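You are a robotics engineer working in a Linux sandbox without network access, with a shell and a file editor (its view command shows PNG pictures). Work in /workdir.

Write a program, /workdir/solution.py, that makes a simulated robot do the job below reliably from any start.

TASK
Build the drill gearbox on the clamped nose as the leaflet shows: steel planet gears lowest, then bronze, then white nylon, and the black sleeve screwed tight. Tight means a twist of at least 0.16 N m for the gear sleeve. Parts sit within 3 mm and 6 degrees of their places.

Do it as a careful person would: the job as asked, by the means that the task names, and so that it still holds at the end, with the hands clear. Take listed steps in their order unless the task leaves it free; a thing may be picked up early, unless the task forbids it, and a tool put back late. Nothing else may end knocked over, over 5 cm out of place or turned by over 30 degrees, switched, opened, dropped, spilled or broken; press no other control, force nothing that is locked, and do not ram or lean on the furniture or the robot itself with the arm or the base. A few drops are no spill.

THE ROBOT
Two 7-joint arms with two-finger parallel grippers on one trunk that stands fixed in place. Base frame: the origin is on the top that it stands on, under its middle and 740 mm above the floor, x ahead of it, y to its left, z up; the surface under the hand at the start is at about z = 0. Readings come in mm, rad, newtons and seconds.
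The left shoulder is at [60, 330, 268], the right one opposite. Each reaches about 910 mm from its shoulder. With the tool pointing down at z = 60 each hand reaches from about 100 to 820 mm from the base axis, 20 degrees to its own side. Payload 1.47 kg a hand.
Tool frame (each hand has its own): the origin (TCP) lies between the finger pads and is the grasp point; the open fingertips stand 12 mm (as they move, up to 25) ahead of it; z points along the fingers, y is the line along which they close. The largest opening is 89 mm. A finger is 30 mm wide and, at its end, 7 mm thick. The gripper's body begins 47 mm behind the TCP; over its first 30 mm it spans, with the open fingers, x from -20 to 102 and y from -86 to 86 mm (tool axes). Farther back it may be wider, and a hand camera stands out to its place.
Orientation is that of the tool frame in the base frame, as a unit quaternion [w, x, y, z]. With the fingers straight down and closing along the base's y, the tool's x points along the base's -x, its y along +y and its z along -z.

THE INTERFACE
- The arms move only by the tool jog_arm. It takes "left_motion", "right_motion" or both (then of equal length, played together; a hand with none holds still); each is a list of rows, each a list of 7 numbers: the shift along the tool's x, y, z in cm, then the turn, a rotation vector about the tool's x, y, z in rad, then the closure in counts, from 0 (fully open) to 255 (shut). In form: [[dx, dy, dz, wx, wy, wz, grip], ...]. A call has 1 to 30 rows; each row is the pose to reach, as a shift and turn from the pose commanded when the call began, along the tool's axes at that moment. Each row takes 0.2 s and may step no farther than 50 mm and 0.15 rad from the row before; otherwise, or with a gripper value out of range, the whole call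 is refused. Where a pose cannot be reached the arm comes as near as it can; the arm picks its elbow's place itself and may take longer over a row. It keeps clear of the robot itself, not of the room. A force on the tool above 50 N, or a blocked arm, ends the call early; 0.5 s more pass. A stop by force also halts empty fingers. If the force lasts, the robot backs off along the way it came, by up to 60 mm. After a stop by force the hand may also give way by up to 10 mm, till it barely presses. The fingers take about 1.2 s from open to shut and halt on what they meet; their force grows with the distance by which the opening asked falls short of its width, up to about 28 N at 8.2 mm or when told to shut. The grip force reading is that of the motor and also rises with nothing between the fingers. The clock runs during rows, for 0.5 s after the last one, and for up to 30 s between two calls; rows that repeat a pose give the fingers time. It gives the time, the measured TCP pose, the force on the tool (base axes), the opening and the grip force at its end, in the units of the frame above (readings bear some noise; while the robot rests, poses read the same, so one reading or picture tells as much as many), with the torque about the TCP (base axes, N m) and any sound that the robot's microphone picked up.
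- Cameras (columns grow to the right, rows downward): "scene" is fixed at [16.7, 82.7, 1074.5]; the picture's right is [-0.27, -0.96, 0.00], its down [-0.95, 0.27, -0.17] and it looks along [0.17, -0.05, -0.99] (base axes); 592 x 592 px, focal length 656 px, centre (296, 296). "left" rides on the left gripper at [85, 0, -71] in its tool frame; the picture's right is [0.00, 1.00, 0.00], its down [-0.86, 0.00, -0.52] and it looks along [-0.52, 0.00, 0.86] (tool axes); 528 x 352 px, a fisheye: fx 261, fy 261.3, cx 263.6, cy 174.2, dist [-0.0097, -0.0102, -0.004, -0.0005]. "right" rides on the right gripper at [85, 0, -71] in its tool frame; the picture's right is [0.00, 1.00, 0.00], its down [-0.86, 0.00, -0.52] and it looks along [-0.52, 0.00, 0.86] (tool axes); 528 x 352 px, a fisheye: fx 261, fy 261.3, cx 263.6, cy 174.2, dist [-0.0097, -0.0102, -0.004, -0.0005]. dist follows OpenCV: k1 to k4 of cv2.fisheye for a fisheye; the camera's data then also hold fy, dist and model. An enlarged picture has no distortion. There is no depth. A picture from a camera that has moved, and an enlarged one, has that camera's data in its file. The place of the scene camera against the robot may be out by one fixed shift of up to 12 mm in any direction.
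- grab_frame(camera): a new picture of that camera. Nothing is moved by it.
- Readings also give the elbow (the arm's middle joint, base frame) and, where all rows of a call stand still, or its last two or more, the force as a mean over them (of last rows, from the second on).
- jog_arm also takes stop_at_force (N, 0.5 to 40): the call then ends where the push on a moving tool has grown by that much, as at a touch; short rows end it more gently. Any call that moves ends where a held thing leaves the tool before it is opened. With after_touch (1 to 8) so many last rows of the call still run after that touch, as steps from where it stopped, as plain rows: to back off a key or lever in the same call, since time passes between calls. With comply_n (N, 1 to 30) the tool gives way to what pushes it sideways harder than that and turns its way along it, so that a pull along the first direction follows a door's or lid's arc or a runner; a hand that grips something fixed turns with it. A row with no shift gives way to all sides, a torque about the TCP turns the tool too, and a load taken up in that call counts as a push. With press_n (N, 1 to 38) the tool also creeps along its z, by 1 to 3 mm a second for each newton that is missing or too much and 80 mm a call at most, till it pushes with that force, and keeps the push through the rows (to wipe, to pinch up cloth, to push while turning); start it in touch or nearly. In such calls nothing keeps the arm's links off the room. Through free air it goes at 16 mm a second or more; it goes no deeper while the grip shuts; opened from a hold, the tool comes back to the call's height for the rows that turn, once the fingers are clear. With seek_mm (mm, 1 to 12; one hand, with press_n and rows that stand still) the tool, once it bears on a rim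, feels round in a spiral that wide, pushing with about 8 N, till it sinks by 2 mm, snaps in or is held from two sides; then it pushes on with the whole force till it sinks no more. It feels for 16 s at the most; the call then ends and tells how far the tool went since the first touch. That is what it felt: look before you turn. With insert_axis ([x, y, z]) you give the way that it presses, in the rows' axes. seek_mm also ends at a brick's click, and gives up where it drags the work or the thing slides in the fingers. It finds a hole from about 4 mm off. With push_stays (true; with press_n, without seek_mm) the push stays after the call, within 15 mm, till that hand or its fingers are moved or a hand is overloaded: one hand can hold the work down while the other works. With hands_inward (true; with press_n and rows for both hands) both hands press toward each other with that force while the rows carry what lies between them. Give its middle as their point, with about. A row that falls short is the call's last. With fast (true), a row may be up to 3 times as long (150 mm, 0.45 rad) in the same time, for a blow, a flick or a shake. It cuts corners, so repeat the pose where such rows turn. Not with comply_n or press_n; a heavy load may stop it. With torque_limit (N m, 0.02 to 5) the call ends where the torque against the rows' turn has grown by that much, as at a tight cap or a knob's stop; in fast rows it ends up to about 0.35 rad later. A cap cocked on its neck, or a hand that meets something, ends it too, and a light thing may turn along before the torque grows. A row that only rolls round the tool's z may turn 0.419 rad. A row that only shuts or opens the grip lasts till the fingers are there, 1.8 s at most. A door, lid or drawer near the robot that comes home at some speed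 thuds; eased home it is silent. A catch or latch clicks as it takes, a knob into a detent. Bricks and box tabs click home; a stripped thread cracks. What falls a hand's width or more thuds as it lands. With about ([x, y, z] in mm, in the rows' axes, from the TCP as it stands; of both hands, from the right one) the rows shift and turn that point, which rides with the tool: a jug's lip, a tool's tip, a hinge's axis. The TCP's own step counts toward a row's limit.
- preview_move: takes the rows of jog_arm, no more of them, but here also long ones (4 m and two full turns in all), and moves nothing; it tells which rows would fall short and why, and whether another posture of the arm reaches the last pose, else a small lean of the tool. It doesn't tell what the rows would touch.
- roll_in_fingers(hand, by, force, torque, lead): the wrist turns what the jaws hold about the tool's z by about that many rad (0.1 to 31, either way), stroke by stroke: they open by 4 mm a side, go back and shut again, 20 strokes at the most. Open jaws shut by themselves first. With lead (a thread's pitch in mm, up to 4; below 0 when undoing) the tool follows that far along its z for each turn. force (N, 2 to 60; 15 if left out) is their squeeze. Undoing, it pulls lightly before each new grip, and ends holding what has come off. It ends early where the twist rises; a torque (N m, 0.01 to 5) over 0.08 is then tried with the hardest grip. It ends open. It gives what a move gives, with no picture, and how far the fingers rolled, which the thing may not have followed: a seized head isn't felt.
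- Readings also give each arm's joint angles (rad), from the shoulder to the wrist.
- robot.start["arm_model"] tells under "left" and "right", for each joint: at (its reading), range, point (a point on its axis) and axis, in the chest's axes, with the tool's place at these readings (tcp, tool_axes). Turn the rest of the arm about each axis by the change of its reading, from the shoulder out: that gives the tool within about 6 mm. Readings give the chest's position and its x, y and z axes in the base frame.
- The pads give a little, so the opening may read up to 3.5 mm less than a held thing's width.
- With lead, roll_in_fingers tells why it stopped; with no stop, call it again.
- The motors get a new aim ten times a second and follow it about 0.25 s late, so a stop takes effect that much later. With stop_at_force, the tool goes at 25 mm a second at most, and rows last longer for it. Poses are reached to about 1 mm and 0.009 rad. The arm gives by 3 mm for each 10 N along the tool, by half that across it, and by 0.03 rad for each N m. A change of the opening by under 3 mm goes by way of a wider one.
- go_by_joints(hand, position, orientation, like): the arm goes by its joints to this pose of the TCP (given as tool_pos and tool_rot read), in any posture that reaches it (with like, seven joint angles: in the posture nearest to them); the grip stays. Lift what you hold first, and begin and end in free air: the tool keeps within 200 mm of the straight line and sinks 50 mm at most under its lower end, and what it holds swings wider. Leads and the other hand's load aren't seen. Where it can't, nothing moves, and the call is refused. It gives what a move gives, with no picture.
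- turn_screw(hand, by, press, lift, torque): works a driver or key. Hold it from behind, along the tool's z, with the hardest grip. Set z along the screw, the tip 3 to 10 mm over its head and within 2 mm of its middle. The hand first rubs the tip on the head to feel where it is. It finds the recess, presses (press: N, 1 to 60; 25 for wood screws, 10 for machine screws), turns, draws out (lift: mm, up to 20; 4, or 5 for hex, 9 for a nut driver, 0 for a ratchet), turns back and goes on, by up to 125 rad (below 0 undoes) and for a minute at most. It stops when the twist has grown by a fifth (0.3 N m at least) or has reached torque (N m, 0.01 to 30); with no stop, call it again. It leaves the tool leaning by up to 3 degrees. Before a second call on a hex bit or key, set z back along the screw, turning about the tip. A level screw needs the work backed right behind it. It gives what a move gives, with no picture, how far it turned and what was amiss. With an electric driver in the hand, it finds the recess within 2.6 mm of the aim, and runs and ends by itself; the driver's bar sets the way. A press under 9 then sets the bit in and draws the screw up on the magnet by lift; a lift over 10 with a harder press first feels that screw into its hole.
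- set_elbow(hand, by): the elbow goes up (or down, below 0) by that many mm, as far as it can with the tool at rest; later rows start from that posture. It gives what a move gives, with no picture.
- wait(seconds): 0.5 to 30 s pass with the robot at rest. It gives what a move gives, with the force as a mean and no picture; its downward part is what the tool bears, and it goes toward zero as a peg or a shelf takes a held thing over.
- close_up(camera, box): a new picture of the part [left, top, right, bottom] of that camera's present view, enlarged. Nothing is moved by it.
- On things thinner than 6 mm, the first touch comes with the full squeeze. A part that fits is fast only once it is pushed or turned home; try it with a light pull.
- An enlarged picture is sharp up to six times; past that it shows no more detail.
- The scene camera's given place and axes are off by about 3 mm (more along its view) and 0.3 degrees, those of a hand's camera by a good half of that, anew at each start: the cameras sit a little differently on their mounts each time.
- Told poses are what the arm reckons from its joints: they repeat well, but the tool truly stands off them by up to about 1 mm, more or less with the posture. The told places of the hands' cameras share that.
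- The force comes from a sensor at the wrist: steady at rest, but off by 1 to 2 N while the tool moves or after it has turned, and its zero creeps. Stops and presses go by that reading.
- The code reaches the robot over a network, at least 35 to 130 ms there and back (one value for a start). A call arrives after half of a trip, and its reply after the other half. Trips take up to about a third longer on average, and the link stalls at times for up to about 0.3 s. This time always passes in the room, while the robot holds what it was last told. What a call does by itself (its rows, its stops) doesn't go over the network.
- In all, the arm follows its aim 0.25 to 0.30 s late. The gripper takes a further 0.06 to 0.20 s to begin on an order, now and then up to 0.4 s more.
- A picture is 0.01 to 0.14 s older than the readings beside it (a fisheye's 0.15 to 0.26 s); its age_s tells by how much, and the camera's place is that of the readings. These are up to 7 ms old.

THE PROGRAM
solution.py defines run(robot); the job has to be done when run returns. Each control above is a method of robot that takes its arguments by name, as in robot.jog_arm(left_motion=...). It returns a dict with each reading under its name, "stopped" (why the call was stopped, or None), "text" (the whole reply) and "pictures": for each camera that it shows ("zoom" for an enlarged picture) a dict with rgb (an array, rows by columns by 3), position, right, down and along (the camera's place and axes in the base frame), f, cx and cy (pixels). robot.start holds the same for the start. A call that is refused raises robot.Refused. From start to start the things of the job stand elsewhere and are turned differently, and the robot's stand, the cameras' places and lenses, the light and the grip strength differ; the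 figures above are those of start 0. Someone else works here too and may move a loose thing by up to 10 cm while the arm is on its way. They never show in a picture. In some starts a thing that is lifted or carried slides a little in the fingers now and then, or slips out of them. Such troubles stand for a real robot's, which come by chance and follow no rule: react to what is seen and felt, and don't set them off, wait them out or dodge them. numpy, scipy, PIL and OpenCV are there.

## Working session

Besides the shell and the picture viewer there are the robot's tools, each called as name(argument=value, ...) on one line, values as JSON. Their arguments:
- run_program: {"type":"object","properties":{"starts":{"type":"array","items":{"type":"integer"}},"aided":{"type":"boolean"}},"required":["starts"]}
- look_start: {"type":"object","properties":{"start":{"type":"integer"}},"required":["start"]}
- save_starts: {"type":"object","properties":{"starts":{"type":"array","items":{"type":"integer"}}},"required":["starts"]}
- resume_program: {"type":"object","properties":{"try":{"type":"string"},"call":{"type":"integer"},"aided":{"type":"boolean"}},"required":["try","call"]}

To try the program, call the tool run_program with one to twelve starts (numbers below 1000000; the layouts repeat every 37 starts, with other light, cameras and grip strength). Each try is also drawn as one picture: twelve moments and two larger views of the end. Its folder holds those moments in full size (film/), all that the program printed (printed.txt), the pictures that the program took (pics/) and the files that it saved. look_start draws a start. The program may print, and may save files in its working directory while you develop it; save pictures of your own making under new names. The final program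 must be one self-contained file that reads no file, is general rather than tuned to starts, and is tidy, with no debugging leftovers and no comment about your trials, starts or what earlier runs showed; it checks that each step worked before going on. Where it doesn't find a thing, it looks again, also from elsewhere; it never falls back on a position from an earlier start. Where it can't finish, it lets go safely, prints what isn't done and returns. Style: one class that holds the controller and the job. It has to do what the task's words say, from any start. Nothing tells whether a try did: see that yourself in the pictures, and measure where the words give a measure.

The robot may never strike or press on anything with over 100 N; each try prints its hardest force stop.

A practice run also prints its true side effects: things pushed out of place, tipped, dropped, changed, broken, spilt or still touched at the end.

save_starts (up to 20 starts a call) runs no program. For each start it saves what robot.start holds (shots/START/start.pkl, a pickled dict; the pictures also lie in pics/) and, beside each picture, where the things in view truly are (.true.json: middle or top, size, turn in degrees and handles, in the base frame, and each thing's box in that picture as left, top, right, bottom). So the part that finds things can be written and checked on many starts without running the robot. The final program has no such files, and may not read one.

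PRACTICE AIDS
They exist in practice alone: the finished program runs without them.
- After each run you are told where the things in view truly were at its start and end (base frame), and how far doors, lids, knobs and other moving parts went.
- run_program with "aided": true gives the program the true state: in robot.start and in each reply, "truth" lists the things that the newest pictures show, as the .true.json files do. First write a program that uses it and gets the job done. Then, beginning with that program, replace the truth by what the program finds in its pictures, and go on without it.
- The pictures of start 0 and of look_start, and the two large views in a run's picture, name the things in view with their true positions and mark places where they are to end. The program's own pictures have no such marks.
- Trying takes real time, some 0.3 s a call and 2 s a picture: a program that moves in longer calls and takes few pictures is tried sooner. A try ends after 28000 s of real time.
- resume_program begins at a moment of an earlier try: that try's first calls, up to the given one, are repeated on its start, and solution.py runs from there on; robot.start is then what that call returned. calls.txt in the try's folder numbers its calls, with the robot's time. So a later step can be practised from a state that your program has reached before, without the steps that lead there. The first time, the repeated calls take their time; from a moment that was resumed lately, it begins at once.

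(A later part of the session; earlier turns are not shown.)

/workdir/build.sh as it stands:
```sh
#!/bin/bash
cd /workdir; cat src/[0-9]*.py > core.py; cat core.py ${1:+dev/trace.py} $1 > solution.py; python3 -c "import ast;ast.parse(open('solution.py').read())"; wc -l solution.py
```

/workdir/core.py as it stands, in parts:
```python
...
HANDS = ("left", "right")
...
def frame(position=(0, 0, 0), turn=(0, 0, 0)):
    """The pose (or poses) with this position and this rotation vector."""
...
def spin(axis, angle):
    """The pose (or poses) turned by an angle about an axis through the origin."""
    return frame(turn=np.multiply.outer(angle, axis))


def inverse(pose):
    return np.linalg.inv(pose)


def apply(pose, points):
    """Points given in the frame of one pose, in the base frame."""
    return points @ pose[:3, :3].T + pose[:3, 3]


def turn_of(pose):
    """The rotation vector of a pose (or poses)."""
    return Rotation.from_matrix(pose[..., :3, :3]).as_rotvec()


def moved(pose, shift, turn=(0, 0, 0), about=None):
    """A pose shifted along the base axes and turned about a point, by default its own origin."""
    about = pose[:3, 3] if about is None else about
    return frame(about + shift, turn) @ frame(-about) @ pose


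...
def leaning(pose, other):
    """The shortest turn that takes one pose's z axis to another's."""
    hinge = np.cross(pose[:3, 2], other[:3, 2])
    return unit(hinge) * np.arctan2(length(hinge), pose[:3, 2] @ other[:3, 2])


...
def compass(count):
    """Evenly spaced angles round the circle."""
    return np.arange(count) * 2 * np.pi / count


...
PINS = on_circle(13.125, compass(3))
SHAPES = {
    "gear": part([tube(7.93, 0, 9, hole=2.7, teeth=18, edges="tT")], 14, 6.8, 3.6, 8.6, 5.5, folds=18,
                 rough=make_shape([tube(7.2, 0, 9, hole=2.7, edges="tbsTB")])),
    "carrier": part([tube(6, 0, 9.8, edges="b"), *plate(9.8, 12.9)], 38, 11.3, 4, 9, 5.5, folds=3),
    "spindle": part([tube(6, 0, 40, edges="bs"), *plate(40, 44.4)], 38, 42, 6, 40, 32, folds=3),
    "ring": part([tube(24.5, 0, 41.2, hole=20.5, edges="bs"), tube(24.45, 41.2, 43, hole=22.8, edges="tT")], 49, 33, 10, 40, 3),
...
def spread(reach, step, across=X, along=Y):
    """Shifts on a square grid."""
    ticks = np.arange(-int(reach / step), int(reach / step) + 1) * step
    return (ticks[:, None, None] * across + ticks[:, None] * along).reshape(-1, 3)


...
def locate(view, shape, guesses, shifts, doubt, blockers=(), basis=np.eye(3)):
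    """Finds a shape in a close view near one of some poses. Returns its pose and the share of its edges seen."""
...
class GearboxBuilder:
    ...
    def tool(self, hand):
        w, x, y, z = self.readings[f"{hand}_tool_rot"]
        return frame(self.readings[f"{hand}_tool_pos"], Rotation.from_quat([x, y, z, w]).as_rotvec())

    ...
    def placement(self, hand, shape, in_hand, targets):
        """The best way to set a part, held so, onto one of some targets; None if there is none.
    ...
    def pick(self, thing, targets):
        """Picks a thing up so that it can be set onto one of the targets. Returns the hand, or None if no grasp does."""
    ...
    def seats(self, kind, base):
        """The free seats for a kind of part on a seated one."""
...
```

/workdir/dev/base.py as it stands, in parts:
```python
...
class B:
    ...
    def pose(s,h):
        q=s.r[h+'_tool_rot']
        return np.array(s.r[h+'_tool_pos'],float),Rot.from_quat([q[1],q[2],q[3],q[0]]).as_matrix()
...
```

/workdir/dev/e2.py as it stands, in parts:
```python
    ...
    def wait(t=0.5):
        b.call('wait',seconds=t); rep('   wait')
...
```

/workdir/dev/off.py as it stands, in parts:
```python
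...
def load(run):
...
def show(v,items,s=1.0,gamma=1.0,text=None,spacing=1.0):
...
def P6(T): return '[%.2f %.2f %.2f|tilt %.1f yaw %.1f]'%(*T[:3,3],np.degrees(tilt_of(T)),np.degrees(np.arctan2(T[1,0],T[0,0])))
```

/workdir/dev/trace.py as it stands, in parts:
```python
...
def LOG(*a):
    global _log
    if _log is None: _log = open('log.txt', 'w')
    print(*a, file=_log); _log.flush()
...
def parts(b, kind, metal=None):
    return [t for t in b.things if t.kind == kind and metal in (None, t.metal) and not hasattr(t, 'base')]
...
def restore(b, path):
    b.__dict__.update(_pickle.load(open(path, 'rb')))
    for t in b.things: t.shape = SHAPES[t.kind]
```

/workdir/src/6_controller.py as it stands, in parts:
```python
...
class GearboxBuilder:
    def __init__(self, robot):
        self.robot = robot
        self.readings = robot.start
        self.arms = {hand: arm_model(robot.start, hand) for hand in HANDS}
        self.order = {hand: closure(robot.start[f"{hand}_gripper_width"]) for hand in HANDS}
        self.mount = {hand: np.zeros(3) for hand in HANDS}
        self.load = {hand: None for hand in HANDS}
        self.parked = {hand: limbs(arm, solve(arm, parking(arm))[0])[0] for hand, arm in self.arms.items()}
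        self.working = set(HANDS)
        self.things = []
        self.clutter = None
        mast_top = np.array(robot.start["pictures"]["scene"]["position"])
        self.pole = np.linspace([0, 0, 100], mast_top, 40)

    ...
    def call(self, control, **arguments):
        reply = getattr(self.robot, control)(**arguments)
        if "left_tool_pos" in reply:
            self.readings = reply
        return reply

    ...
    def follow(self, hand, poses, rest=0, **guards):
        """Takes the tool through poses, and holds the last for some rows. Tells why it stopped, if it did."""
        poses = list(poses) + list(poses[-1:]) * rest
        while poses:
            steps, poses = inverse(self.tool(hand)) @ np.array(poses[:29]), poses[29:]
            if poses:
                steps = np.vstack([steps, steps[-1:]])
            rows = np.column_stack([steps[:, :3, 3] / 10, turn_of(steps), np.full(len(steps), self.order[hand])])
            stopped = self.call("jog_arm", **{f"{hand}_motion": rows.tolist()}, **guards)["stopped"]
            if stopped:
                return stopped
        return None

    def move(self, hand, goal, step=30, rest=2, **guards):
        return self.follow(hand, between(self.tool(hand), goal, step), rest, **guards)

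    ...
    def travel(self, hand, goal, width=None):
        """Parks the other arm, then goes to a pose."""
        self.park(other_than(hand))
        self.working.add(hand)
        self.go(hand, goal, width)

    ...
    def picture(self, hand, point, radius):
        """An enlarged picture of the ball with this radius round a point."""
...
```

View /workdir/runs/015_start0/film.png

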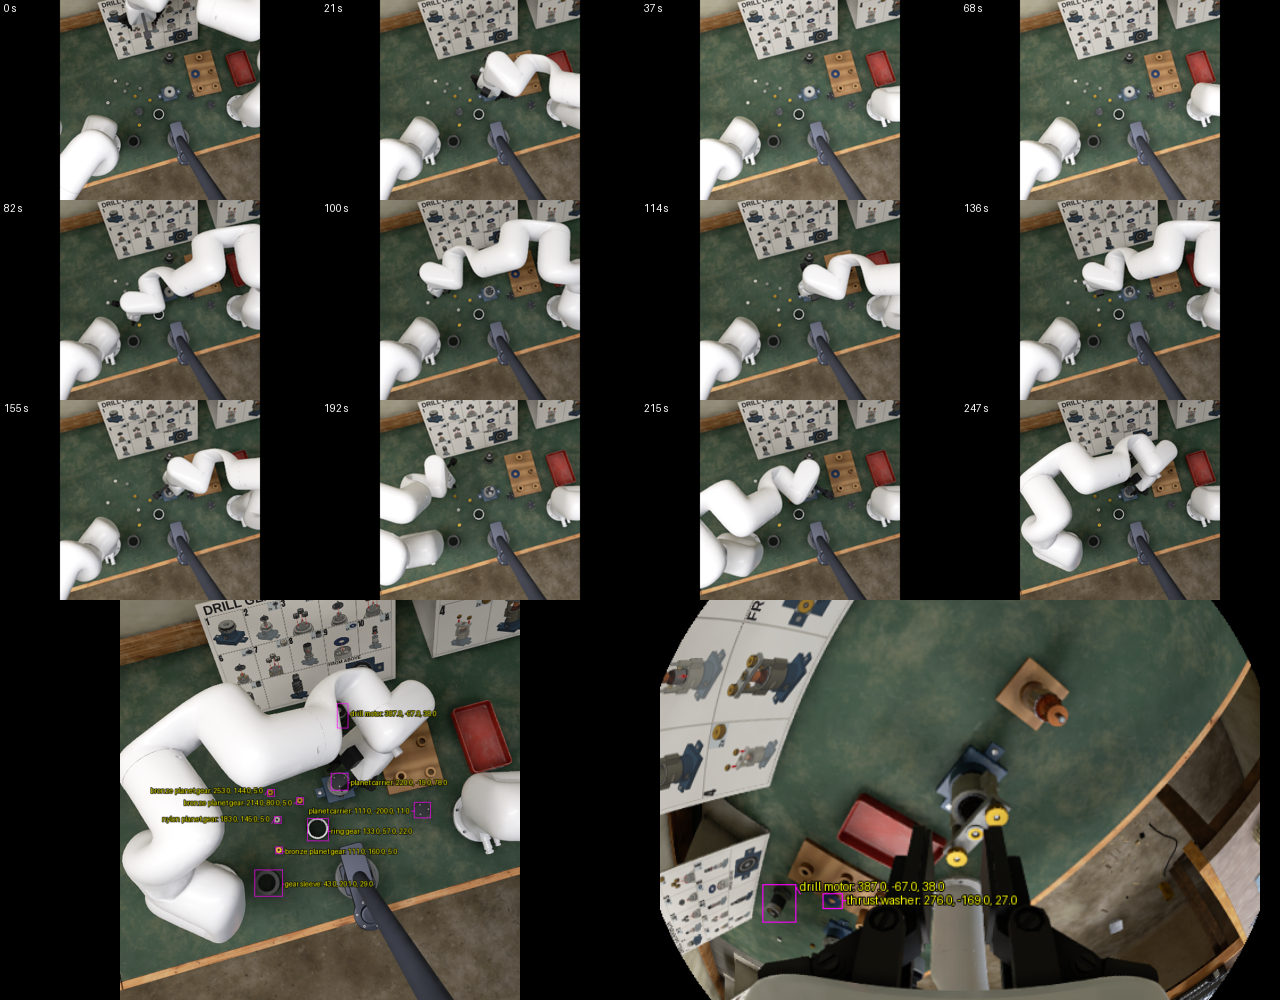

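```bash
cd /workdir && cat mont.py && cat > dev/t1.py <<'EOF'
from off import *
V=load('015_start0')
print(sorted(V))
ims=[show(V[n],[],1.0) for n in (48,69,75,79,95,100,108,114,123)]
rows=[np.hstack(ims[i:i+3]) for i in (0,3,6)]
cv2.imwrite('/tmp/a.png',np.vstack(rows))
EOF
cd dev && python3 t1.py
```

```text
import cv2,numpy as np,sys
def mont(files,out,cols=3,size=None,labels=True):
    ims=[cv2.imread(f) if isinstance(f,str) else f for f in files]
    if size: ims=[cv2.resize(i,(int(i.shape[1]*size/max(i.shape[:2])),int(i.shape[0]*size/max(i.shape[:2]))),interpolation=cv2.INTER_AREA) for i in ims]
    h=max(i.shape[0] for i in ims); w=max(i.shape[1] for i in ims)
    rows=(len(ims)+cols-1)//cols
    M=np.zeros((rows*h,cols*w,3),np.uint8)
    for k,i in enumerate(ims):
        i=i.copy()
        if labels and isinstance(files[k],str): cv2.putText(i,'/'.join(files[k].split('/')[-3:]).replace('/pics','').replace('.png',''),(3,14),0,0.45,(0,255,255),1)
        M[k//cols*h:k//cols*h+i.shape[0],k%cols*w:k%cols*w+i.shape[1]]=i
    cv2.imwrite(out,M)
if __name__=='__main__':
    mont(sys.argv[4:],sys.argv[1],int(sys.argv[2]),int(sys.argv[3]) or None)
[5, 7, 9, 14, 16, 18, 22, 29, 36, 38, 48, 57, 59, 69, 75, 79, 84, 88, 95, 100, 108, 114, 116, 123, 128]
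```

View /tmp/a.png

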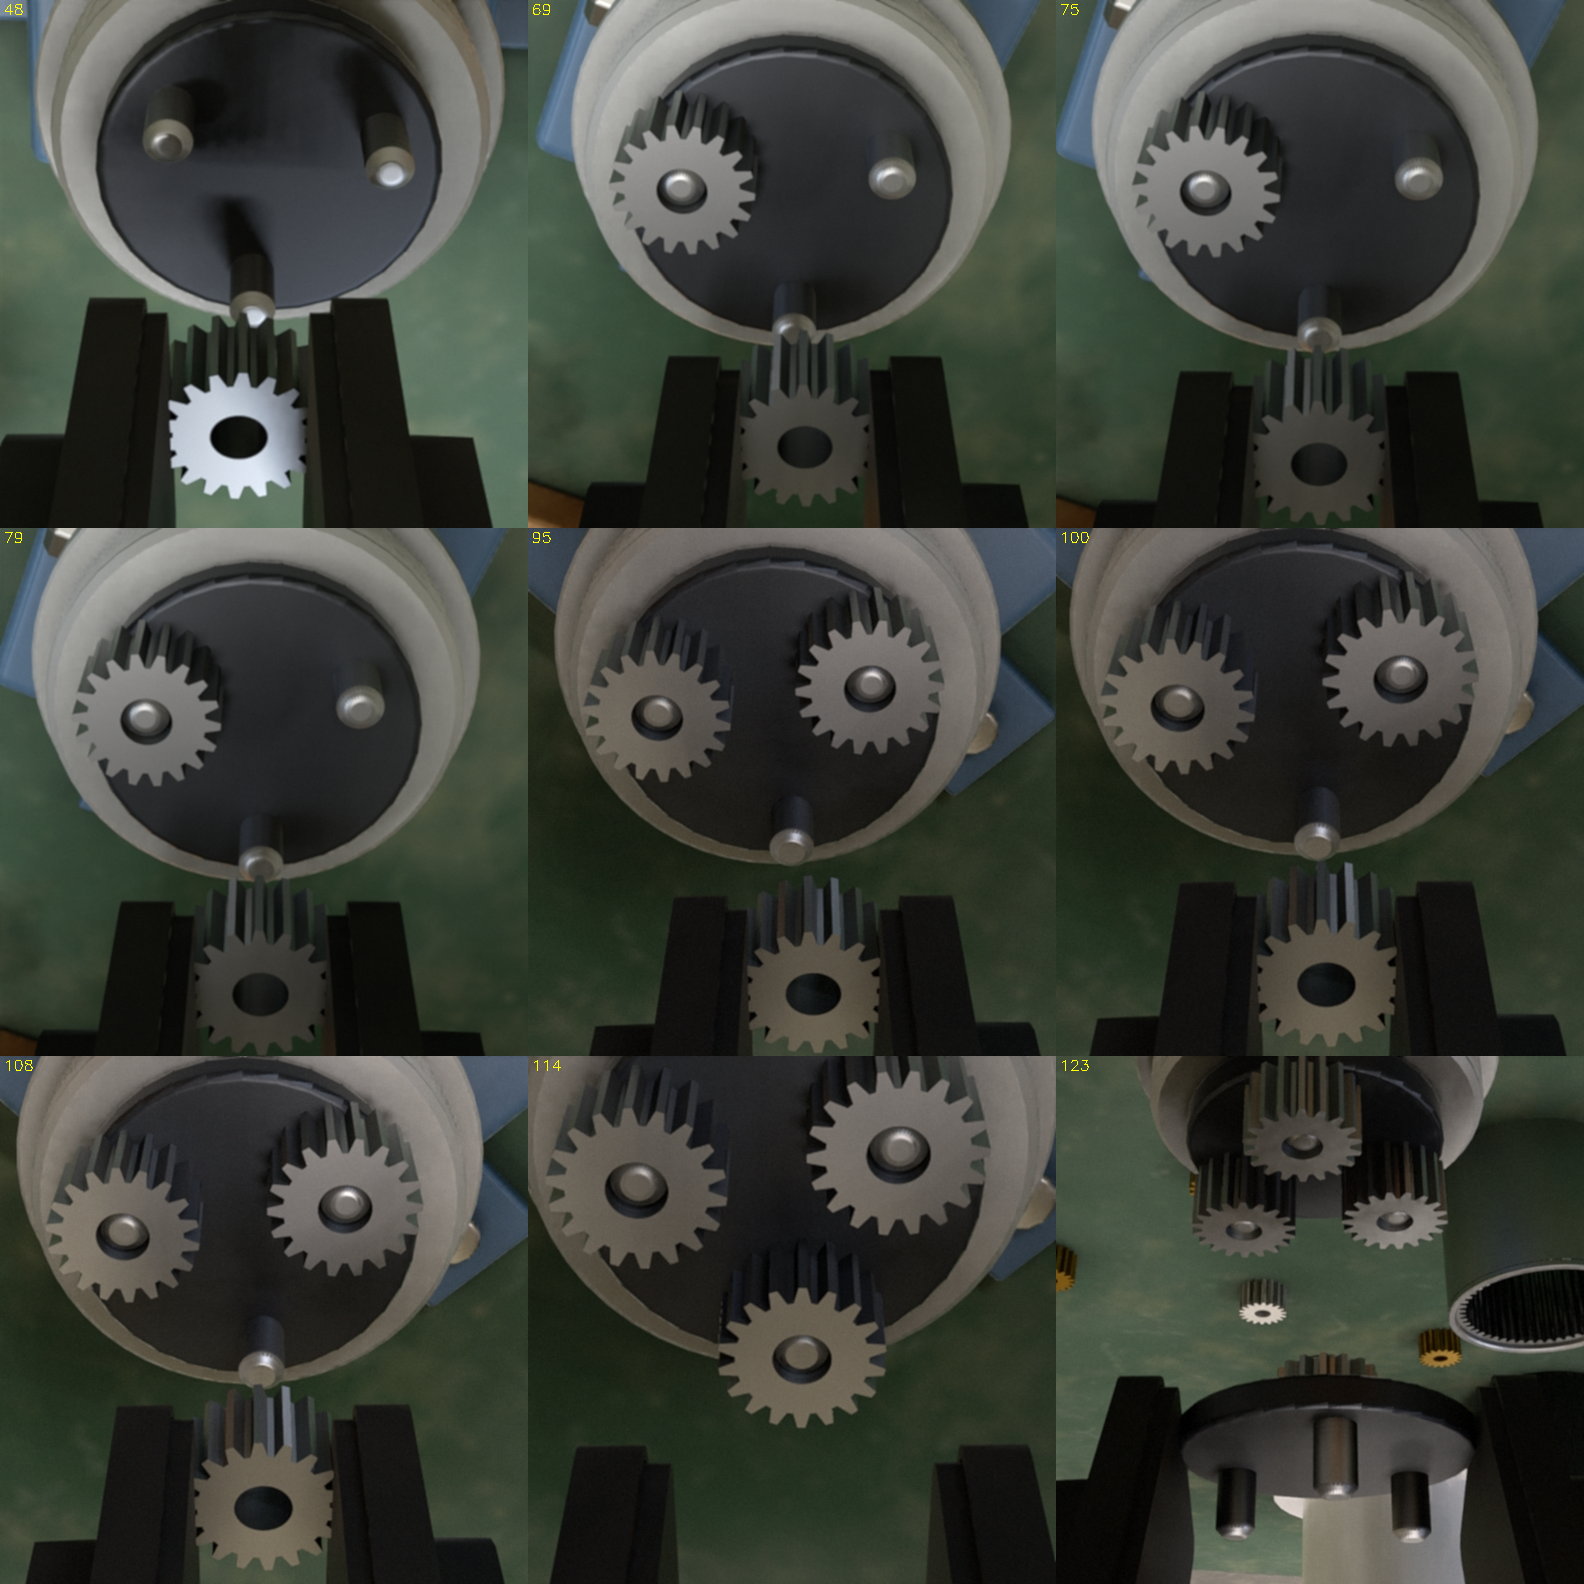

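```bash
cd /workdir && cat > dev/t1.py <<'EOF'
from off import *
V=load('015_start0')
ims=[]
G=SHAPES['gear']; S=SHAPES['spindle']
s2=pickle.load(open('/workdir/runs/015_start0/s2.pkl','rb'))
sp=[t for t in s2['things'] if t.kind=='spindle'][0]; gs=[t for t in s2['things'] if t.kind=='gear' and hasattr(t,'base')]
print(P6(sp.pose),[P6(g.pose) for g in gs])
for n,x,k in ((48,.7,0),(69,5.8,1),(75,7.5,1),(79,8.3,1),(95,6.2,2),(100,6.2,2),(108,6.2,2)):
    v=V[n]; axes=v.tool[:3,:3]
    ex=v.tool@frame((x,0,28.9))@spin(X,np.pi)
    near = np.array([across * axes[:, 1] + down * axes[:, 2] for across in (-0.7, 0, 0.7) for down in np.arange(-2, 2.1, 0.7)])
    p,s=locate(v,G,[ex],near,[0.6,1,0.8,.03,.06,.3],basis=axes)
    p2,s2_=locate(v,G,[ex],spread(3,.5),[3,3,0.05,.005,.005,.3],basis=axes)
    bl=[(G,g.pose) for g in gs[:k]]+[(G,p)]
    q,t=locate(v,S,[sp.pose],spread(2,.7),[1.5,1.5,.6,.015,.015,.3],bl)
    print(n,'held',P6(inverse(v.tool)@p),'%.2f'%s,'| fixed z',P6(inverse(v.tool)@p2),'%.2f'%s2_,'| spindle',P6(q),'%.2f'%t, apply(q,PINS+Z*53).round(1).tolist())
    ims.append(show(v,[(G,p),(S,q,(0,255,0))],1.0,0.7,spacing=.4))
ims+=[ims[0]*0]*2
rows=[np.hstack(ims[i:i+3]) for i in (0,3)]
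cv2.imwrite('/tmp/a.png',np.vstack(rows))
EOF
cd dev && python3 t1.py
```

```text
[219.96 -20.40 23.34|tilt 0.5 yaw 54.7] ['[206.86 -19.22 67.39|tilt 1.0 yaw 17.2]', '[225.85 -33.65 67.07|tilt 0.7 yaw 8.4]', '[227.49 -9.52 67.75|tilt 0.2 yaw 6.0]']
48 held [0.50 -1.89 28.97|tilt 179.9 yaw -17.0] 0.87 | fixed z [0.58 -1.89 28.90|tilt 179.9 yaw -17.0] 0.87 | spindle [219.97 -18.11 23.86|tilt 0.3 yaw 55.6] 0.65 [[227.1, -7.2, 76.9], [206.6, -17.0, 76.8], [225.4, -29.8, 76.9]]
69 held [7.45 -0.34 29.42|tilt 179.4 yaw -1.0] 0.82 | fixed z [7.98 -0.32 28.89|tilt 179.8 yaw -1.0] 0.82 | spindle [219.23 -18.09 23.37|tilt 0.2 yaw 54.3] 0.74 [[226.8, -7.3, 76.3], [206.1, -16.6, 76.4], [224.6, -29.9, 76.4]]
75 held [8.29 -0.15 28.77|tilt 179.6 yaw -1.0] 0.77 | fixed z [8.22 -0.14 28.89|tilt 179.8 yaw -1.1] 0.78 | spindle [219.18 -18.27 23.36|tilt 0.6 yaw 54.3] 0.76 [[226.8, -7.1, 76.2], [206.1, -16.4, 76.3], [224.6, -29.7, 76.5]]
79 held [8.46 -0.07 28.36|tilt 179.6 yaw -0.9] 0.76 | fixed z [8.01 -0.05 28.89|tilt 179.7 yaw -1.0] 0.77 | spindle [219.16 -18.29 23.40|tilt 0.5 yaw 54.5] 0.78 [[226.8, -7.1, 76.3], [206.1, -16.5, 76.4], [224.6, -29.7, 76.5]]
95 held [6.22 0.02 28.60|tilt 179.7 yaw -3.8] 0.85 | fixed z [5.93 0.01 28.90|tilt 179.9 yaw -3.8] 0.84 | spindle [220.36 -20.12 23.46|tilt 0.8 yaw 54.5] 0.73 [[227.6, -10.1, 76.6], [207.0, -19.5, 76.4], [225.5, -32.7, 76.3]]
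100 held [6.33 0.23 28.55|tilt 179.7 yaw -3.8] 0.87 | fixed z [6.00 0.23 28.89|tilt 179.9 yaw -3.8] 0.87 | spindle [219.73 -20.49 23.39|tilt 0.6 yaw 54.5] 0.63 [[227.2, -10.3, 76.5], [206.5, -19.7, 76.4], [225.0, -32.9, 76.3]]
108 held [6.29 0.04 28.46|tilt 179.7 yaw -3.8] 0.87 | fixed z [5.87 0.04 28.89|tilt 180.0 yaw -3.7] 0.87 | spindle [219.94 -20.39 23.30|tilt 0.6 yaw 54.7] 0.60 [[227.6, -10.2, 76.4], [206.9, -19.7, 76.3], [225.5, -32.8, 76.2]]
```

View /tmp/a.png

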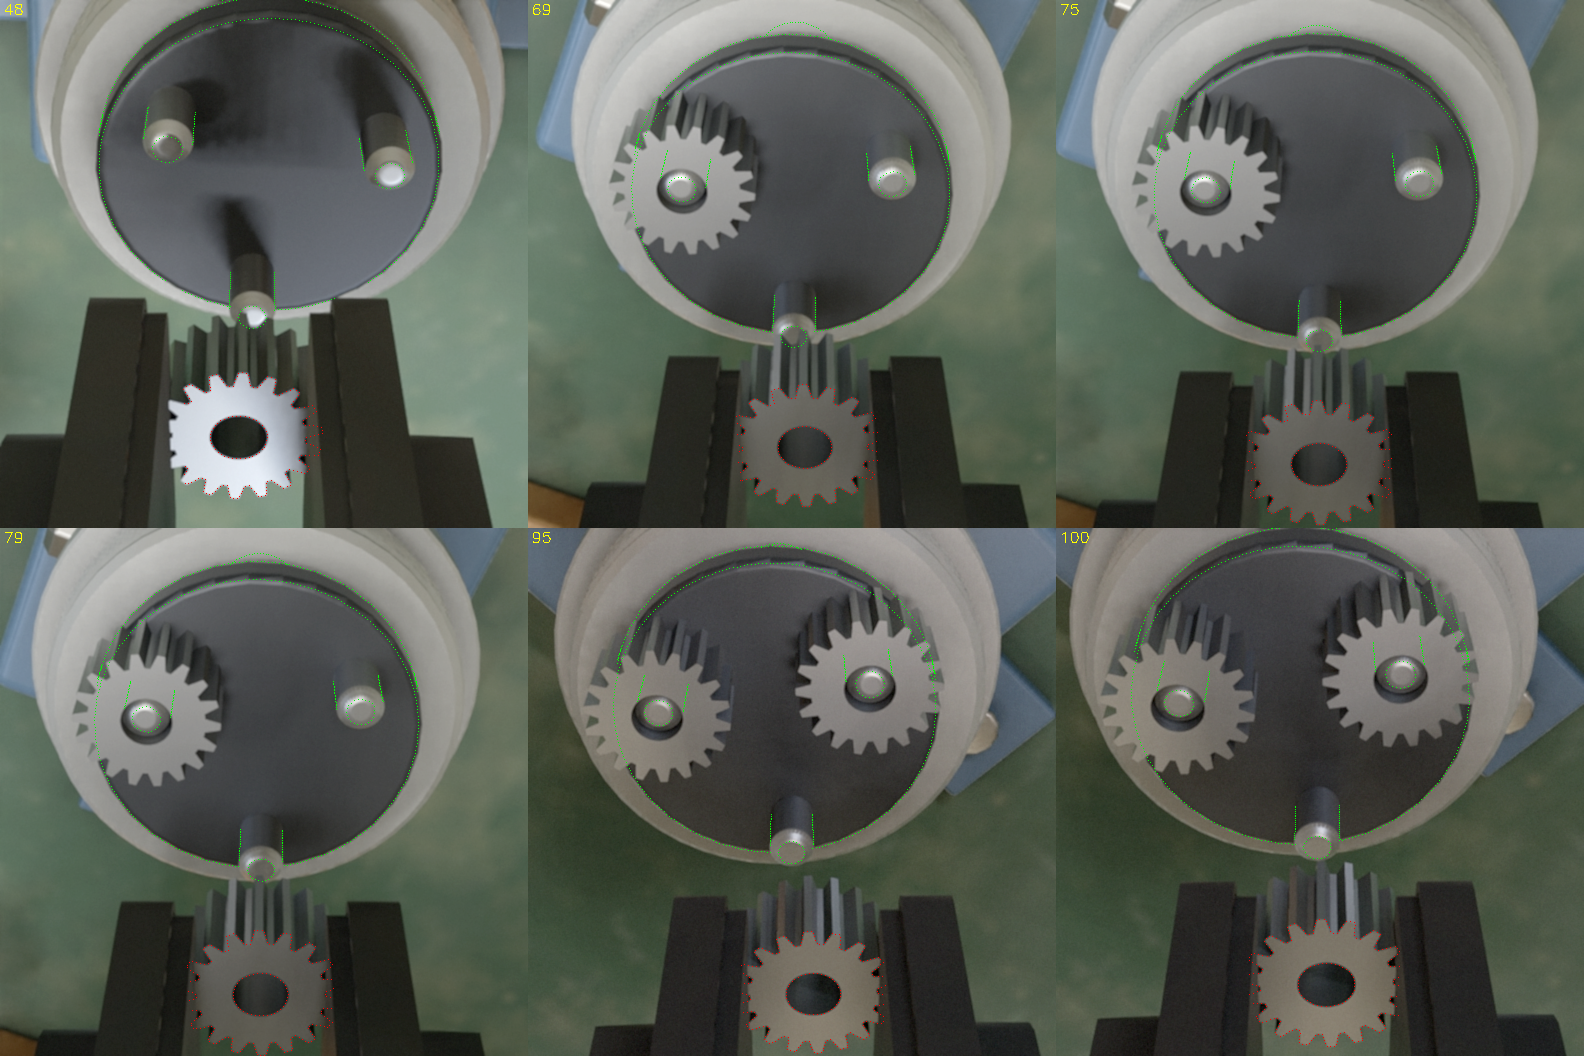

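```bash
cd /workdir && python3 - <<'EOF'
import re
p='src/6_controller.py'; s=open(p).read()
s=s.replace('''        self.working = set(HANDS)
''','''        self.commanded = {hand: self.tool(hand) for hand in HANDS}
        self.working = set(HANDS)
''')
s=s.replace('''            steps, poses = inverse(self.tool(hand)) @ np.array(poses[:29]), poses[29:]
            if poses:
                steps = np.vstack([steps, steps[-1:]])
            rows = np.column_stack([steps[:, :3, 3] / 10, turn_of(steps), np.full(len(steps), self.order[hand])])
            stopped = self.call("jog_arm", **{f"{hand}_motion": rows.tolist()}, **guards)["stopped"]
            if stopped:
                return stopped
''','''            batch, poses = poses[:30], poses[30:]
            steps = inverse(self.commanded[hand]) @ np.array(batch)
            rows = np.column_stack([steps[:, :3, 3] / 10, turn_of(steps), np.full(len(steps), self.order[hand])])
            stopped = self.call("jog_arm", **{f"{hand}_motion": rows.tolist()}, **guards)["stopped"]
            self.commanded[hand] = self.tool(hand) if stopped else batch[-1]
            if stopped:
                return stopped
''')
open(p,'w').write(s)
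EOF
cat > dev/e10.py <<'EOF'
def run(robot):
    b=GearboxBuilder(robot); restore(b,'/workdir/runs/015_start0/s1.pkl')
    base=[t for t in b.things if t.kind=='spindle'][0]
    th=parts(b,'gear','steel')[1]
    _f=b.follow
    def follow(hand,poses,rest=0,**g):
        r=_f(hand,poses,rest,**g); d=inverse(b.commanded[hand])@b.tool(hand); LOG('      miss',d[:3,3],np.degrees(turn_of(d))); return r
    b.follow=follow
    b.settle=lambda *a:None
    hand=b.pick(th,b.seats('gear',base))
    way=b.placement(hand,th.shape,th.in_hand,b.seats('gear',base)); target=way.target
    b.travel(hand,moved(way.tool,Z*target.hover))
    z0=th.in_hand[2,3]
    for force in (4,9,14):
      for across,along in ((0,0),(0,.7),(0,-.7),(0,1.3),(0,-1.3),(1,0),(-1,0)):
        v=b.picture(hand,target.place+Z*12,30); axes=v.tool[:3,:3]
        ex=th.in_hand.copy(); ex[2,3]=z0
        p,s=locate(v,th.shape,[v.tool@ex],spread(3,.5),[3,3,.2,.02,.02,.3],basis=axes); th.in_hand=inverse(v.tool)@p
        ex=base.pose.copy(); ex=moved(ex,Z*(22.6-ex[2,3]),leaning(ex,frame()))
        q,t=locate(v,base.shape,[ex],spread(2,.7),[1.5,1.5,.1,.004,.004,.3],[(th.shape,p)])
        turns=q@spin(Z,compass(3)); q=turns[(turns[:,:3,0]@base.pose[:3,0]).argmax()]; base.pose=q
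        place=apply(q,target.local)
        home=moved(v.tool,place-p[:3,3],leaning(p,frame()),p[:3,3])
        h=moved(home,across*home[:3,1]+along*home[:3,0])
        b.move(hand,moved(h,Z*11),step=10)
        st=b.move(hand,moved(h,Z*2.5),step=1.5,rest=1,stop_at_force=force)
        e=inverse(home)@b.tool(hand)@th.in_hand; e0=inverse(home)@home@th.in_hand
        LOG('TRY',force,across,along,'->',(e-e0)[:3,3],'STOP' if st else 'in',P6(th.in_hand),P6(q),b.readings[hand+'_wrist_force'])
        b.move(hand,moved(home,Z*target.hover),step=6,rest=3)
EOF
./build.sh dev/e10.py; sed -n 34,40p runs/015_start0/calls.txt | cut -c1-120
```

```text
1110 solution.py
34 94.8 s jog_arm
35 96.7 s jog_arm
36 96.8 s close_up
37 100.1 s jog_arm
38 100.2 s close_up
39 102.3 s jog_arm
40 103.3 s jog_arm
```

resume_program(try="015_start0", call=36, aided=true)

```text
start 0: the program crashed; ended at 97 s after 0 calls; force stops 0; side effects: none; picture: runs/016_start0/film.png
truly, at the start (base frame, mm): output spindle middle [169.0, 143.0, 27.0], turned -38.0 degrees; steel planet gear middle [290.0, 186.0, 5.0], turned 80.0 degrees; steel planet gear middle [284.0, 111.0, 5.0], turned 76.0 degrees; steel planet gear middle [324.0, 166.0, 5.0], turned -68.0 degrees; planet carrier middle [179.0, -118.0, 11.0], turned 151.0 degrees; bronze planet gear middle [253.0, 144.0, 5.0], turned 51.0 degrees; bronze planet gear middle [214.0, 80.0, 5.0], turned 100.0 degrees; bronze planet gear middle [111.0, 160.0, 5.0], turned -148.0 degrees; planet carrier middle [111.0, -200.0, 11.0], turned 17.0 degrees; nylon planet gear middle [354.0, 219.0, 5.0], turned -40.0 degrees; nylon planet gear middle [257.0, 280.0, 5.0], turned 151.0 degrees; nylon planet gear middle [183.0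, 145.0, 5.0], turned -143.0 degrees; ring gear middle [133.0, 57.0, 22.0], turned 5.0 degrees; thrust washer middle [276.0, -169.0, 27.0], turned 87.0 degrees; drill motor middle [387.0, -67.0, 38.0], turned -49.0 degrees; gear sleeve middle [43.0, 201.0, 29.0], turned 110.0 degrees
truly, at the end (base frame, mm): output spindle middle [220.0, -20.0, 49.0], turned -64.0 degrees; steel planet gear middle [290.0, 186.0, 5.0], turned 80.0 degrees; steel planet gear middle [284.0, 111.0, 5.0], turned 76.0 degrees; steel planet gear middle [324.0, 166.0, 5.0], turned -68.0 degrees; planet carrier middle [179.0, -118.0, 11.0], turned 151.0 degrees; bronze planet gear middle [253.0, 144.0, 5.0], turned 51.0 degrees; bronze planet gear middle [214.0, 80.0, 5.0], turned 100.0 degrees; bronze planet gear middle [111.0, 160.0, 5.0], turned -148.0 degrees; planet carrier middle [111.0, -200.0, 11.0], turned 17.0 degrees; nylon planet gear middle [354.0, 219.0, 5.0], turned -40.0 degrees; nylon planet gear middle [257.0, 280.0, 5.0], turned 151.0 degrees; nylon planet gear middle [183.0, 145.0, 5.0], turned -143.0 degrees; ring gear middle [133.0, 57.0, 22.0], turned 5.0 degrees; thrust washer middle [276.0, -169.0, 27.0], turned 87.0 degrees; drill motor middle [387.0, -67.0, 38.0], turned -49.0 degrees; gear sleeve middle [43.0, 201.0, 29.0], turned 110.0 degrees
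Traceback (most recent call last):
  File "solution.py", line 1083, in run
    b=GearboxBuilder(robot); restore(b,'/workdir/runs/015_start0/s1.pkl')
  File "solution.py", line 526, in __init__
    mast_top = np.array(robot.start["pictures"]["scene"]["position"])
                        ~~~~~~~~~~~~~~~~~~~~~~~^^^^^^^^^
KeyError: 'scene'
```

```bash
cd /workdir && cat >> dev/trace.py <<'EOF'
def resumed(robot, path, layout=0):
    first = _pickle.load(open('/workdir/shots/%d/start.pkl' % layout, 'rb'))
    now = robot.wait(seconds=0.5)
    robot.start = {**first, **{k: v for k, v in now.items() if k.startswith(('left_', 'right_'))}}
    b = GearboxBuilder(robot); restore(b, '/workdir/runs/' + path + '.pkl'); return b
EOF
sed -i "s#b=GearboxBuilder(robot); restore(b,'/workdir/runs/015_start0/s1.pkl')#b=resumed(robot,'015_start0/s1')#" dev/e10.py; ./build.sh dev/e10.py
```

```text
1115 solution.py
```

resume_program(try="015_start0", call=36)

```text
start 0: the program crashed; ended at 98 s after 1 calls; force stops 0; side effects: none; picture: runs/017_start0/film.png
truly, at the start (base frame, mm): output spindle middle [169.0, 143.0, 27.0], turned -38.0 degrees; steel planet gear middle [290.0, 186.0, 5.0], turned 80.0 degrees; steel planet gear middle [284.0, 111.0, 5.0], turned 76.0 degrees; steel planet gear middle [324.0, 166.0, 5.0], turned -68.0 degrees; planet carrier middle [179.0, -118.0, 11.0], turned 151.0 degrees; bronze planet gear middle [253.0, 144.0, 5.0], turned 51.0 degrees; bronze planet gear middle [214.0, 80.0, 5.0], turned 100.0 degrees; bronze planet gear middle [111.0, 160.0, 5.0], turned -148.0 degrees; planet carrier middle [111.0, -200.0, 11.0], turned 17.0 degrees; nylon planet gear middle [354.0, 219.0, 5.0], turned -40.0 degrees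; nylon planet gear middle [257.0, 280.0, 5.0], turned 151.0 degrees; nylon planet gear middle [183.0, 145.0, 5.0], turned -143.0 degrees; ring gear middle [133.0, 57.0, 22.0], turned 5.0 degrees; thrust washer middle [276.0, -169.0, 27.0], turned 87.0 degrees; drill motor middle [387.0, -67.0, 38.0], turned -49.0 degrees; gear sleeve middle [43.0, 201.0, 29.0], turned 110.0 degrees
truly, at the end (base frame, mm): output spindle middle [220.0, -20.0, 49.0], turned -64.0 degrees; steel planet gear middle [290.0, 186.0, 5.0], turned 80.0 degrees; steel planet gear middle [284.0, 111.0, 5.0], turned 76.0 degrees; steel planet gear middle [324.0, 166.0, 5.0], turned -68.0 degrees; planet carrier middle [179.0, -118.0, 11.0], turned 151.0 degrees; bronze planet gear middle [253.0, 144.0, 5.0], turned 51.0 degrees; bronze planet gear middle [214.0, 80.0, 5.0], turned 100.0 degrees; bronze planet gear middle [111.0, 160.0, 5.0], turned -148.0 degrees; planet carrier middle [111.0, -200.0, 11.0], turned 17.0 degrees; nylon planet gear middle [354.0, 219.0, 5.0], turned -40.0 degrees; nylon planet gear middle [257.0, 280.0, 5.0], turned 151.0 degrees; nylon planet gear middle [183.0, 145.0, 5.0], turned -143.0 degrees; ring gear middle [133.0, 57.0, 22.0], turned 5.0 degrees; thrust washer middle [276.0, -169.0, 27.0], turned 87.0 degrees; drill motor middle [387.0, -67.0, 38.0], turned -49.0 degrees; gear sleeve middle [43.0, 201.0, 29.0], turned 110.0 degrees
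Traceback (most recent call last):
  File "solution.py", line 1088, in run
    b=resumed(robot,'015_start0/s1')
  File "solution.py", line 1086, in resumed
    b = GearboxBuilder(robot); restore(b, '/workdir/runs/' + path + '.pkl'); return b
                               ~~~~~~~^^^^^^^^^^^^^^^^^^^^^^^^^^^^^^^^^^^^^
  File "solution.py", line 1081, in restore
    for t in b.things: t.shape = SHAPES[t.kind]
                                 ~~~~~~^^^^^^^^
KeyError: 'x'
```

```bash
cd /workdir && d=$(ls -d runs/* | tail -1); grep -E "TRY" $d/log.txt | cut -c1-200; grep miss $d/log.txt | awk 'NR%3==1' | head -30
```

```text
grep: runs/017_start0/log.txt: No such file or directory
grep: runs/017_start0/log.txt: No such file or directory
```

```bash
cd /workdir && sed -i "s/t.shape = SHAPES\[t.kind\]/t.shape = SHAPES.get(t.kind, t.shape)/" dev/trace.py; ./build.sh dev/e10.py
```

```text
1115 solution.py
```

resume_program(try="015_start0", call=36)

```text
start 0: the program ran to its end; ended at 225 s after 92 calls; force stops 0; side effects: gb steel2 is still touched; picture: runs/018_start0/film.png
truly, at the start (base frame, mm): output spindle middle [169.0, 143.0, 27.0], turned -38.0 degrees; steel planet gear middle [290.0, 186.0, 5.0], turned 80.0 degrees; steel planet gear middle [284.0, 111.0, 5.0], turned 76.0 degrees; steel planet gear middle [324.0, 166.0, 5.0], turned -68.0 degrees; planet carrier middle [179.0, -118.0, 11.0], turned 151.0 degrees; bronze planet gear middle [253.0, 144.0, 5.0], turned 51.0 degrees; bronze planet gear middle [214.0, 80.0, 5.0], turned 100.0 degrees; bronze planet gear middle [111.0, 160.0, 5.0], turned -148.0 degrees; planet carrier middle [111.0, -200.0, 11.0], turned 17.0 degrees; nylon planet gear middle [354.0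, 219.0, 5.0], turned -40.0 degrees; nylon planet gear middle [257.0, 280.0, 5.0], turned 151.0 degrees; nylon planet gear middle [183.0, 145.0, 5.0], turned -143.0 degrees; ring gear middle [133.0, 57.0, 22.0], turned 5.0 degrees; thrust washer middle [276.0, -169.0, 27.0], turned 87.0 degrees; drill motor middle [387.0, -67.0, 38.0], turned -49.0 degrees; gear sleeve middle [43.0, 201.0, 29.0], turned 110.0 degrees
truly, at the end (base frame, mm): output spindle middle [220.0, -20.0, 49.0], turned -41.0 degrees; steel planet gear middle [290.0, 186.0, 5.0], turned 80.0 degrees; steel planet gear middle [207.0, -25.0, 92.0], turned 27.0 degrees; steel planet gear middle [324.0, 166.0, 5.0], turned -68.0 degrees; planet carrier middle [179.0, -118.0, 11.0], turned 151.0 degrees; bronze planet gear middle [253.0, 144.0, 5.0], turned 51.0 degrees; bronze planet gear middle [214.0, 80.0, 5.0], turned 100.0 degrees; bronze planet gear middle [111.0, 160.0, 5.0], turned -148.0 degrees; planet carrier middle [111.0, -200.0, 11.0], turned 17.0 degrees; nylon planet gear middle [354.0, 219.0, 5.0], turned -40.0 degrees; nylon planet gear middle [257.0, 280.0, 5.0], turned 151.0 degrees; nylon planet gear middle [183.0, 145.0, 5.0], turned -143.0 degrees; ring gear middle [133.0, 57.0, 22.0], turned 5.0 degrees; thrust washer middle [276.0, -169.0, 27.0], turned 87.0 degrees; drill motor middle [387.0, -67.0, 38.0], turned -49.0 degrees; gear sleeve middle [43.0, 201.0, 29.0], turned 110.0 degrees
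```

```bash
cd /workdir && d=$(ls -d runs/* | tail -1); grep -E "TRY" $d/log.txt | cut -c1-200; grep miss $d/log.txt | awk 'NR%3==1' | head -30
```

```text
TRY 4 0 0 -> [ 0.26 -0.19 -7.35] STOP [-2.0 -1.7 28.5|tilt 179.7 yaw -40] [218.8 -17.9 22.7|tilt 0.1 yaw 56] [-0.2, -0.2, 0.2]
TRY 4 0 0.7 -> [-0.13 -0.38 -7.56] STOP [-1.9 -1.5 28.6|tilt 179.7 yaw -40] [218.9 -18.1 22.7|tilt 0.1 yaw 56] [-0.5, 0.0, -0.3]
TRY 4 0 -0.7 -> [-0.76 -0.18 -2.59] in [-1.8 -1.6 28.5|tilt 179.6 yaw -41] [219.0 -18.2 22.7|tilt 0.0 yaw 56] [-0.3, -0.1, -0.2]
TRY 4 0 1.3 -> [ 1.79 -0.53 -8.84] STOP [-1.7 -1.5 28.6|tilt 179.6 yaw -41] [218.6 -18.3 22.7|tilt 0.0 yaw 55] [-0.3, -0.3, 0.0]
TRY 4 0 -1.3 -> [-0.59  0.48 -2.78] in [-1.5 -1.6 28.6|tilt 179.5 yaw -41] [218.9 -18.5 22.6|tilt 0.0 yaw 55] [2.8, 0.4, 0.7]
TRY 4 1 0 -> [ 0.59  1.83 -8.76] STOP [-2.0 -1.8 28.6|tilt 179.6 yaw -41] [218.7 -18.2 22.7|tilt 0.0 yaw 59] [0.4, 0.0, -0.5]
TRY 4 -1 0 -> [ 0.25 -0.51 -2.17] in [-1.5 -1.7 28.5|tilt 179.5 yaw -41] [218.9 -18.6 22.7|tilt 0.1 yaw 60] [0.5, -0.1, 0.2]
TRY 9 0 0 -> [-0.25  0.48 -2.16] in [-1.7 -1.4 28.6|tilt 179.5 yaw -41] [219.0 -18.4 22.7|tilt 0.1 yaw 60] [-0.2, -0.2, -0.2]
TRY 9 0 0.7 -> [ 0.03  0.32 -2.96] in [-1.8 -1.3 28.6|tilt 179.6 yaw -41] [218.7 -18.6 22.7|tilt 0.1 yaw 60] [-0.1, 0.2, -0.1]
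TRY 9 0 -0.7 -> [-0.59  0.34 -2.7 ] in [-2.0 -1.3 28.6|tilt 179.5 yaw -41] [218.6 -18.8 22.7|tilt 0.0 yaw 61] [1.2, 0.1, 0.1]
TRY 9 0 1.3 -> [ 1.17 -0.39 -7.57] STOP [-1.7 -1.5 28.6|tilt 179.6 yaw -41] [218.5 -18.4 22.7|tilt 0.0 yaw 65] [0.0, 0.4, 0.1]
TRY 9 0 -1.3 -> [-1.2   0.18 -2.32] in [-2.2 -1.5 28.5|tilt 179.3 yaw -41] [219.1 -18.2 22.7|tilt 0.0 yaw 66] [0.6, 0.3, 0.2]
TRY 9 1 0 -> [ 0.26  1.44 -2.47] in [-1.8 -1.5 28.6|tilt 179.3 yaw -41] [218.6 -18.3 22.7|tilt 0.1 yaw 65] [0.9, 0.7, 0.1]
TRY 9 -1 0 -> [ 0.05 -0.47 -2.36] in [-1.6 -1.7 28.6|tilt 179.4 yaw -41] [218.8 -18.4 22.7|tilt 0.0 yaw 73] [-0.5, -0.3, 0.1]
TRY 14 0 0 -> [-0.11 -0.07 -1.68] in [-1.9 -1.5 28.5|tilt 179.2 yaw -41] [218.7 -18.1 22.7|tilt 0.0 yaw 72] [-0.3, 0.4, 0.1]
TRY 14 0 0.7 -> [ 0.35  0.32 -2.47] in [-2.0 -1.4 28.6|tilt 179.2 yaw -41] [218.7 -18.1 22.7|tilt 0.0 yaw 72] [0.1, 0.0, -0.2]
TRY 14 0 -0.7 -> [-1.    0.42 -2.37] in [-2.3 -1.7 28.5|tilt 178.8 yaw -41] [219.0 -18.2 22.7|tilt 0.1 yaw 73] [0.0, -0.3, 0.3]
TRY 14 0 1.3 -> [ 0.55  0.36 -2.02] in [-2.0 -1.4 28.6|tilt 179.0 yaw -41] [218.7 -18.4 22.7|tilt 0.0 yaw 74] [-0.1, -0.1, 0.2]
TRY 14 0 -1.3 -> [-1.11 -0.17 -2.25] in [-2.0 -1.6 28.5|tilt 178.6 yaw -41] [218.8 -18.5 22.7|tilt 0.1 yaw 76] [1.1, 0.3, 0.1]
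TRY 14 1 0 -> [-0.1   1.39 -2.23] in [-2.1 -1.6 28.6|tilt 178.6 yaw -41] [218.6 -18.4 22.7|tilt 0.0 yaw 75] [1.2, 0.7, 0.1]
TRY 14 -1 0 -> [-0.3  -0.87 -1.84] in [-2.2 -1.7 28.6|tilt 178.7 yaw -41] [218.6 -18.3 22.7|tilt 0.0 yaw 80] [0.2, -0.1, 0.0]
      miss [ 0.14 -0.57  0.28] [ 0.06  0.15 -0.03]
      miss [-0.45 -0.34  0.82] [-0.13 -0.23  0.08]
      miss [0. 0. 0.] [0. 0. 0.]
      miss [ 0.  0. -0.] [-0. -0. -0.]
      miss [-0.06 -0.16 -0.09] [ 0.01 -0.02  0.  ]
      miss [-0.  0.  0.] [ 0.  0. -0.]
      miss [ 0.74  0.52 -0.27] [ 0.04 -0.04 -0.  ]
      miss [ 0. -0.  0.] [ 0. -0. -0.]
      miss [0.22 0.56 0.33] [ 0.1   0.07 -0.  ]
      miss [-0.33  0.57  0.34] [ 0.13  0.17 -0.  ]
      miss [-0.55  0.39 -0.45] [ 0.12 -0.22  0.  ]
      miss [ 0.2   0.41 -0.19] [ 0.11 -0.18  0.  ]
      miss [ 0. -0. -0.] [-0.  0.  0.]
      miss [0.11 0.25 0.18] [ 0.08 -0.07  0.  ]
      miss [0.25 0.5  0.03] [ 0.08 -0.01  0.  ]
      miss [0.02 0.59 0.14] [0.09 0.02 0.  ]
      miss [-0.07 -0.04  0.83] [ 0.01 -0.14  0.  ]
      miss [-0.34  0.32  0.03] [-0.07 -0.08  0.  ]
      miss [-0.28  0.43  0.13] [-0.03 -0.13  0.  ]
      miss [-0.83  0.33  0.48] [-0.11  0.08 -0.  ]
      miss [ 0.04 -0.05  0.25] [0.19 0.18 0.12]
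      miss [-0.25  0.49  0.26] [ 0.17  0.18 -0.11]
      miss [-0.4   0.24  0.66] [0.17 0.11 0.  ]
```

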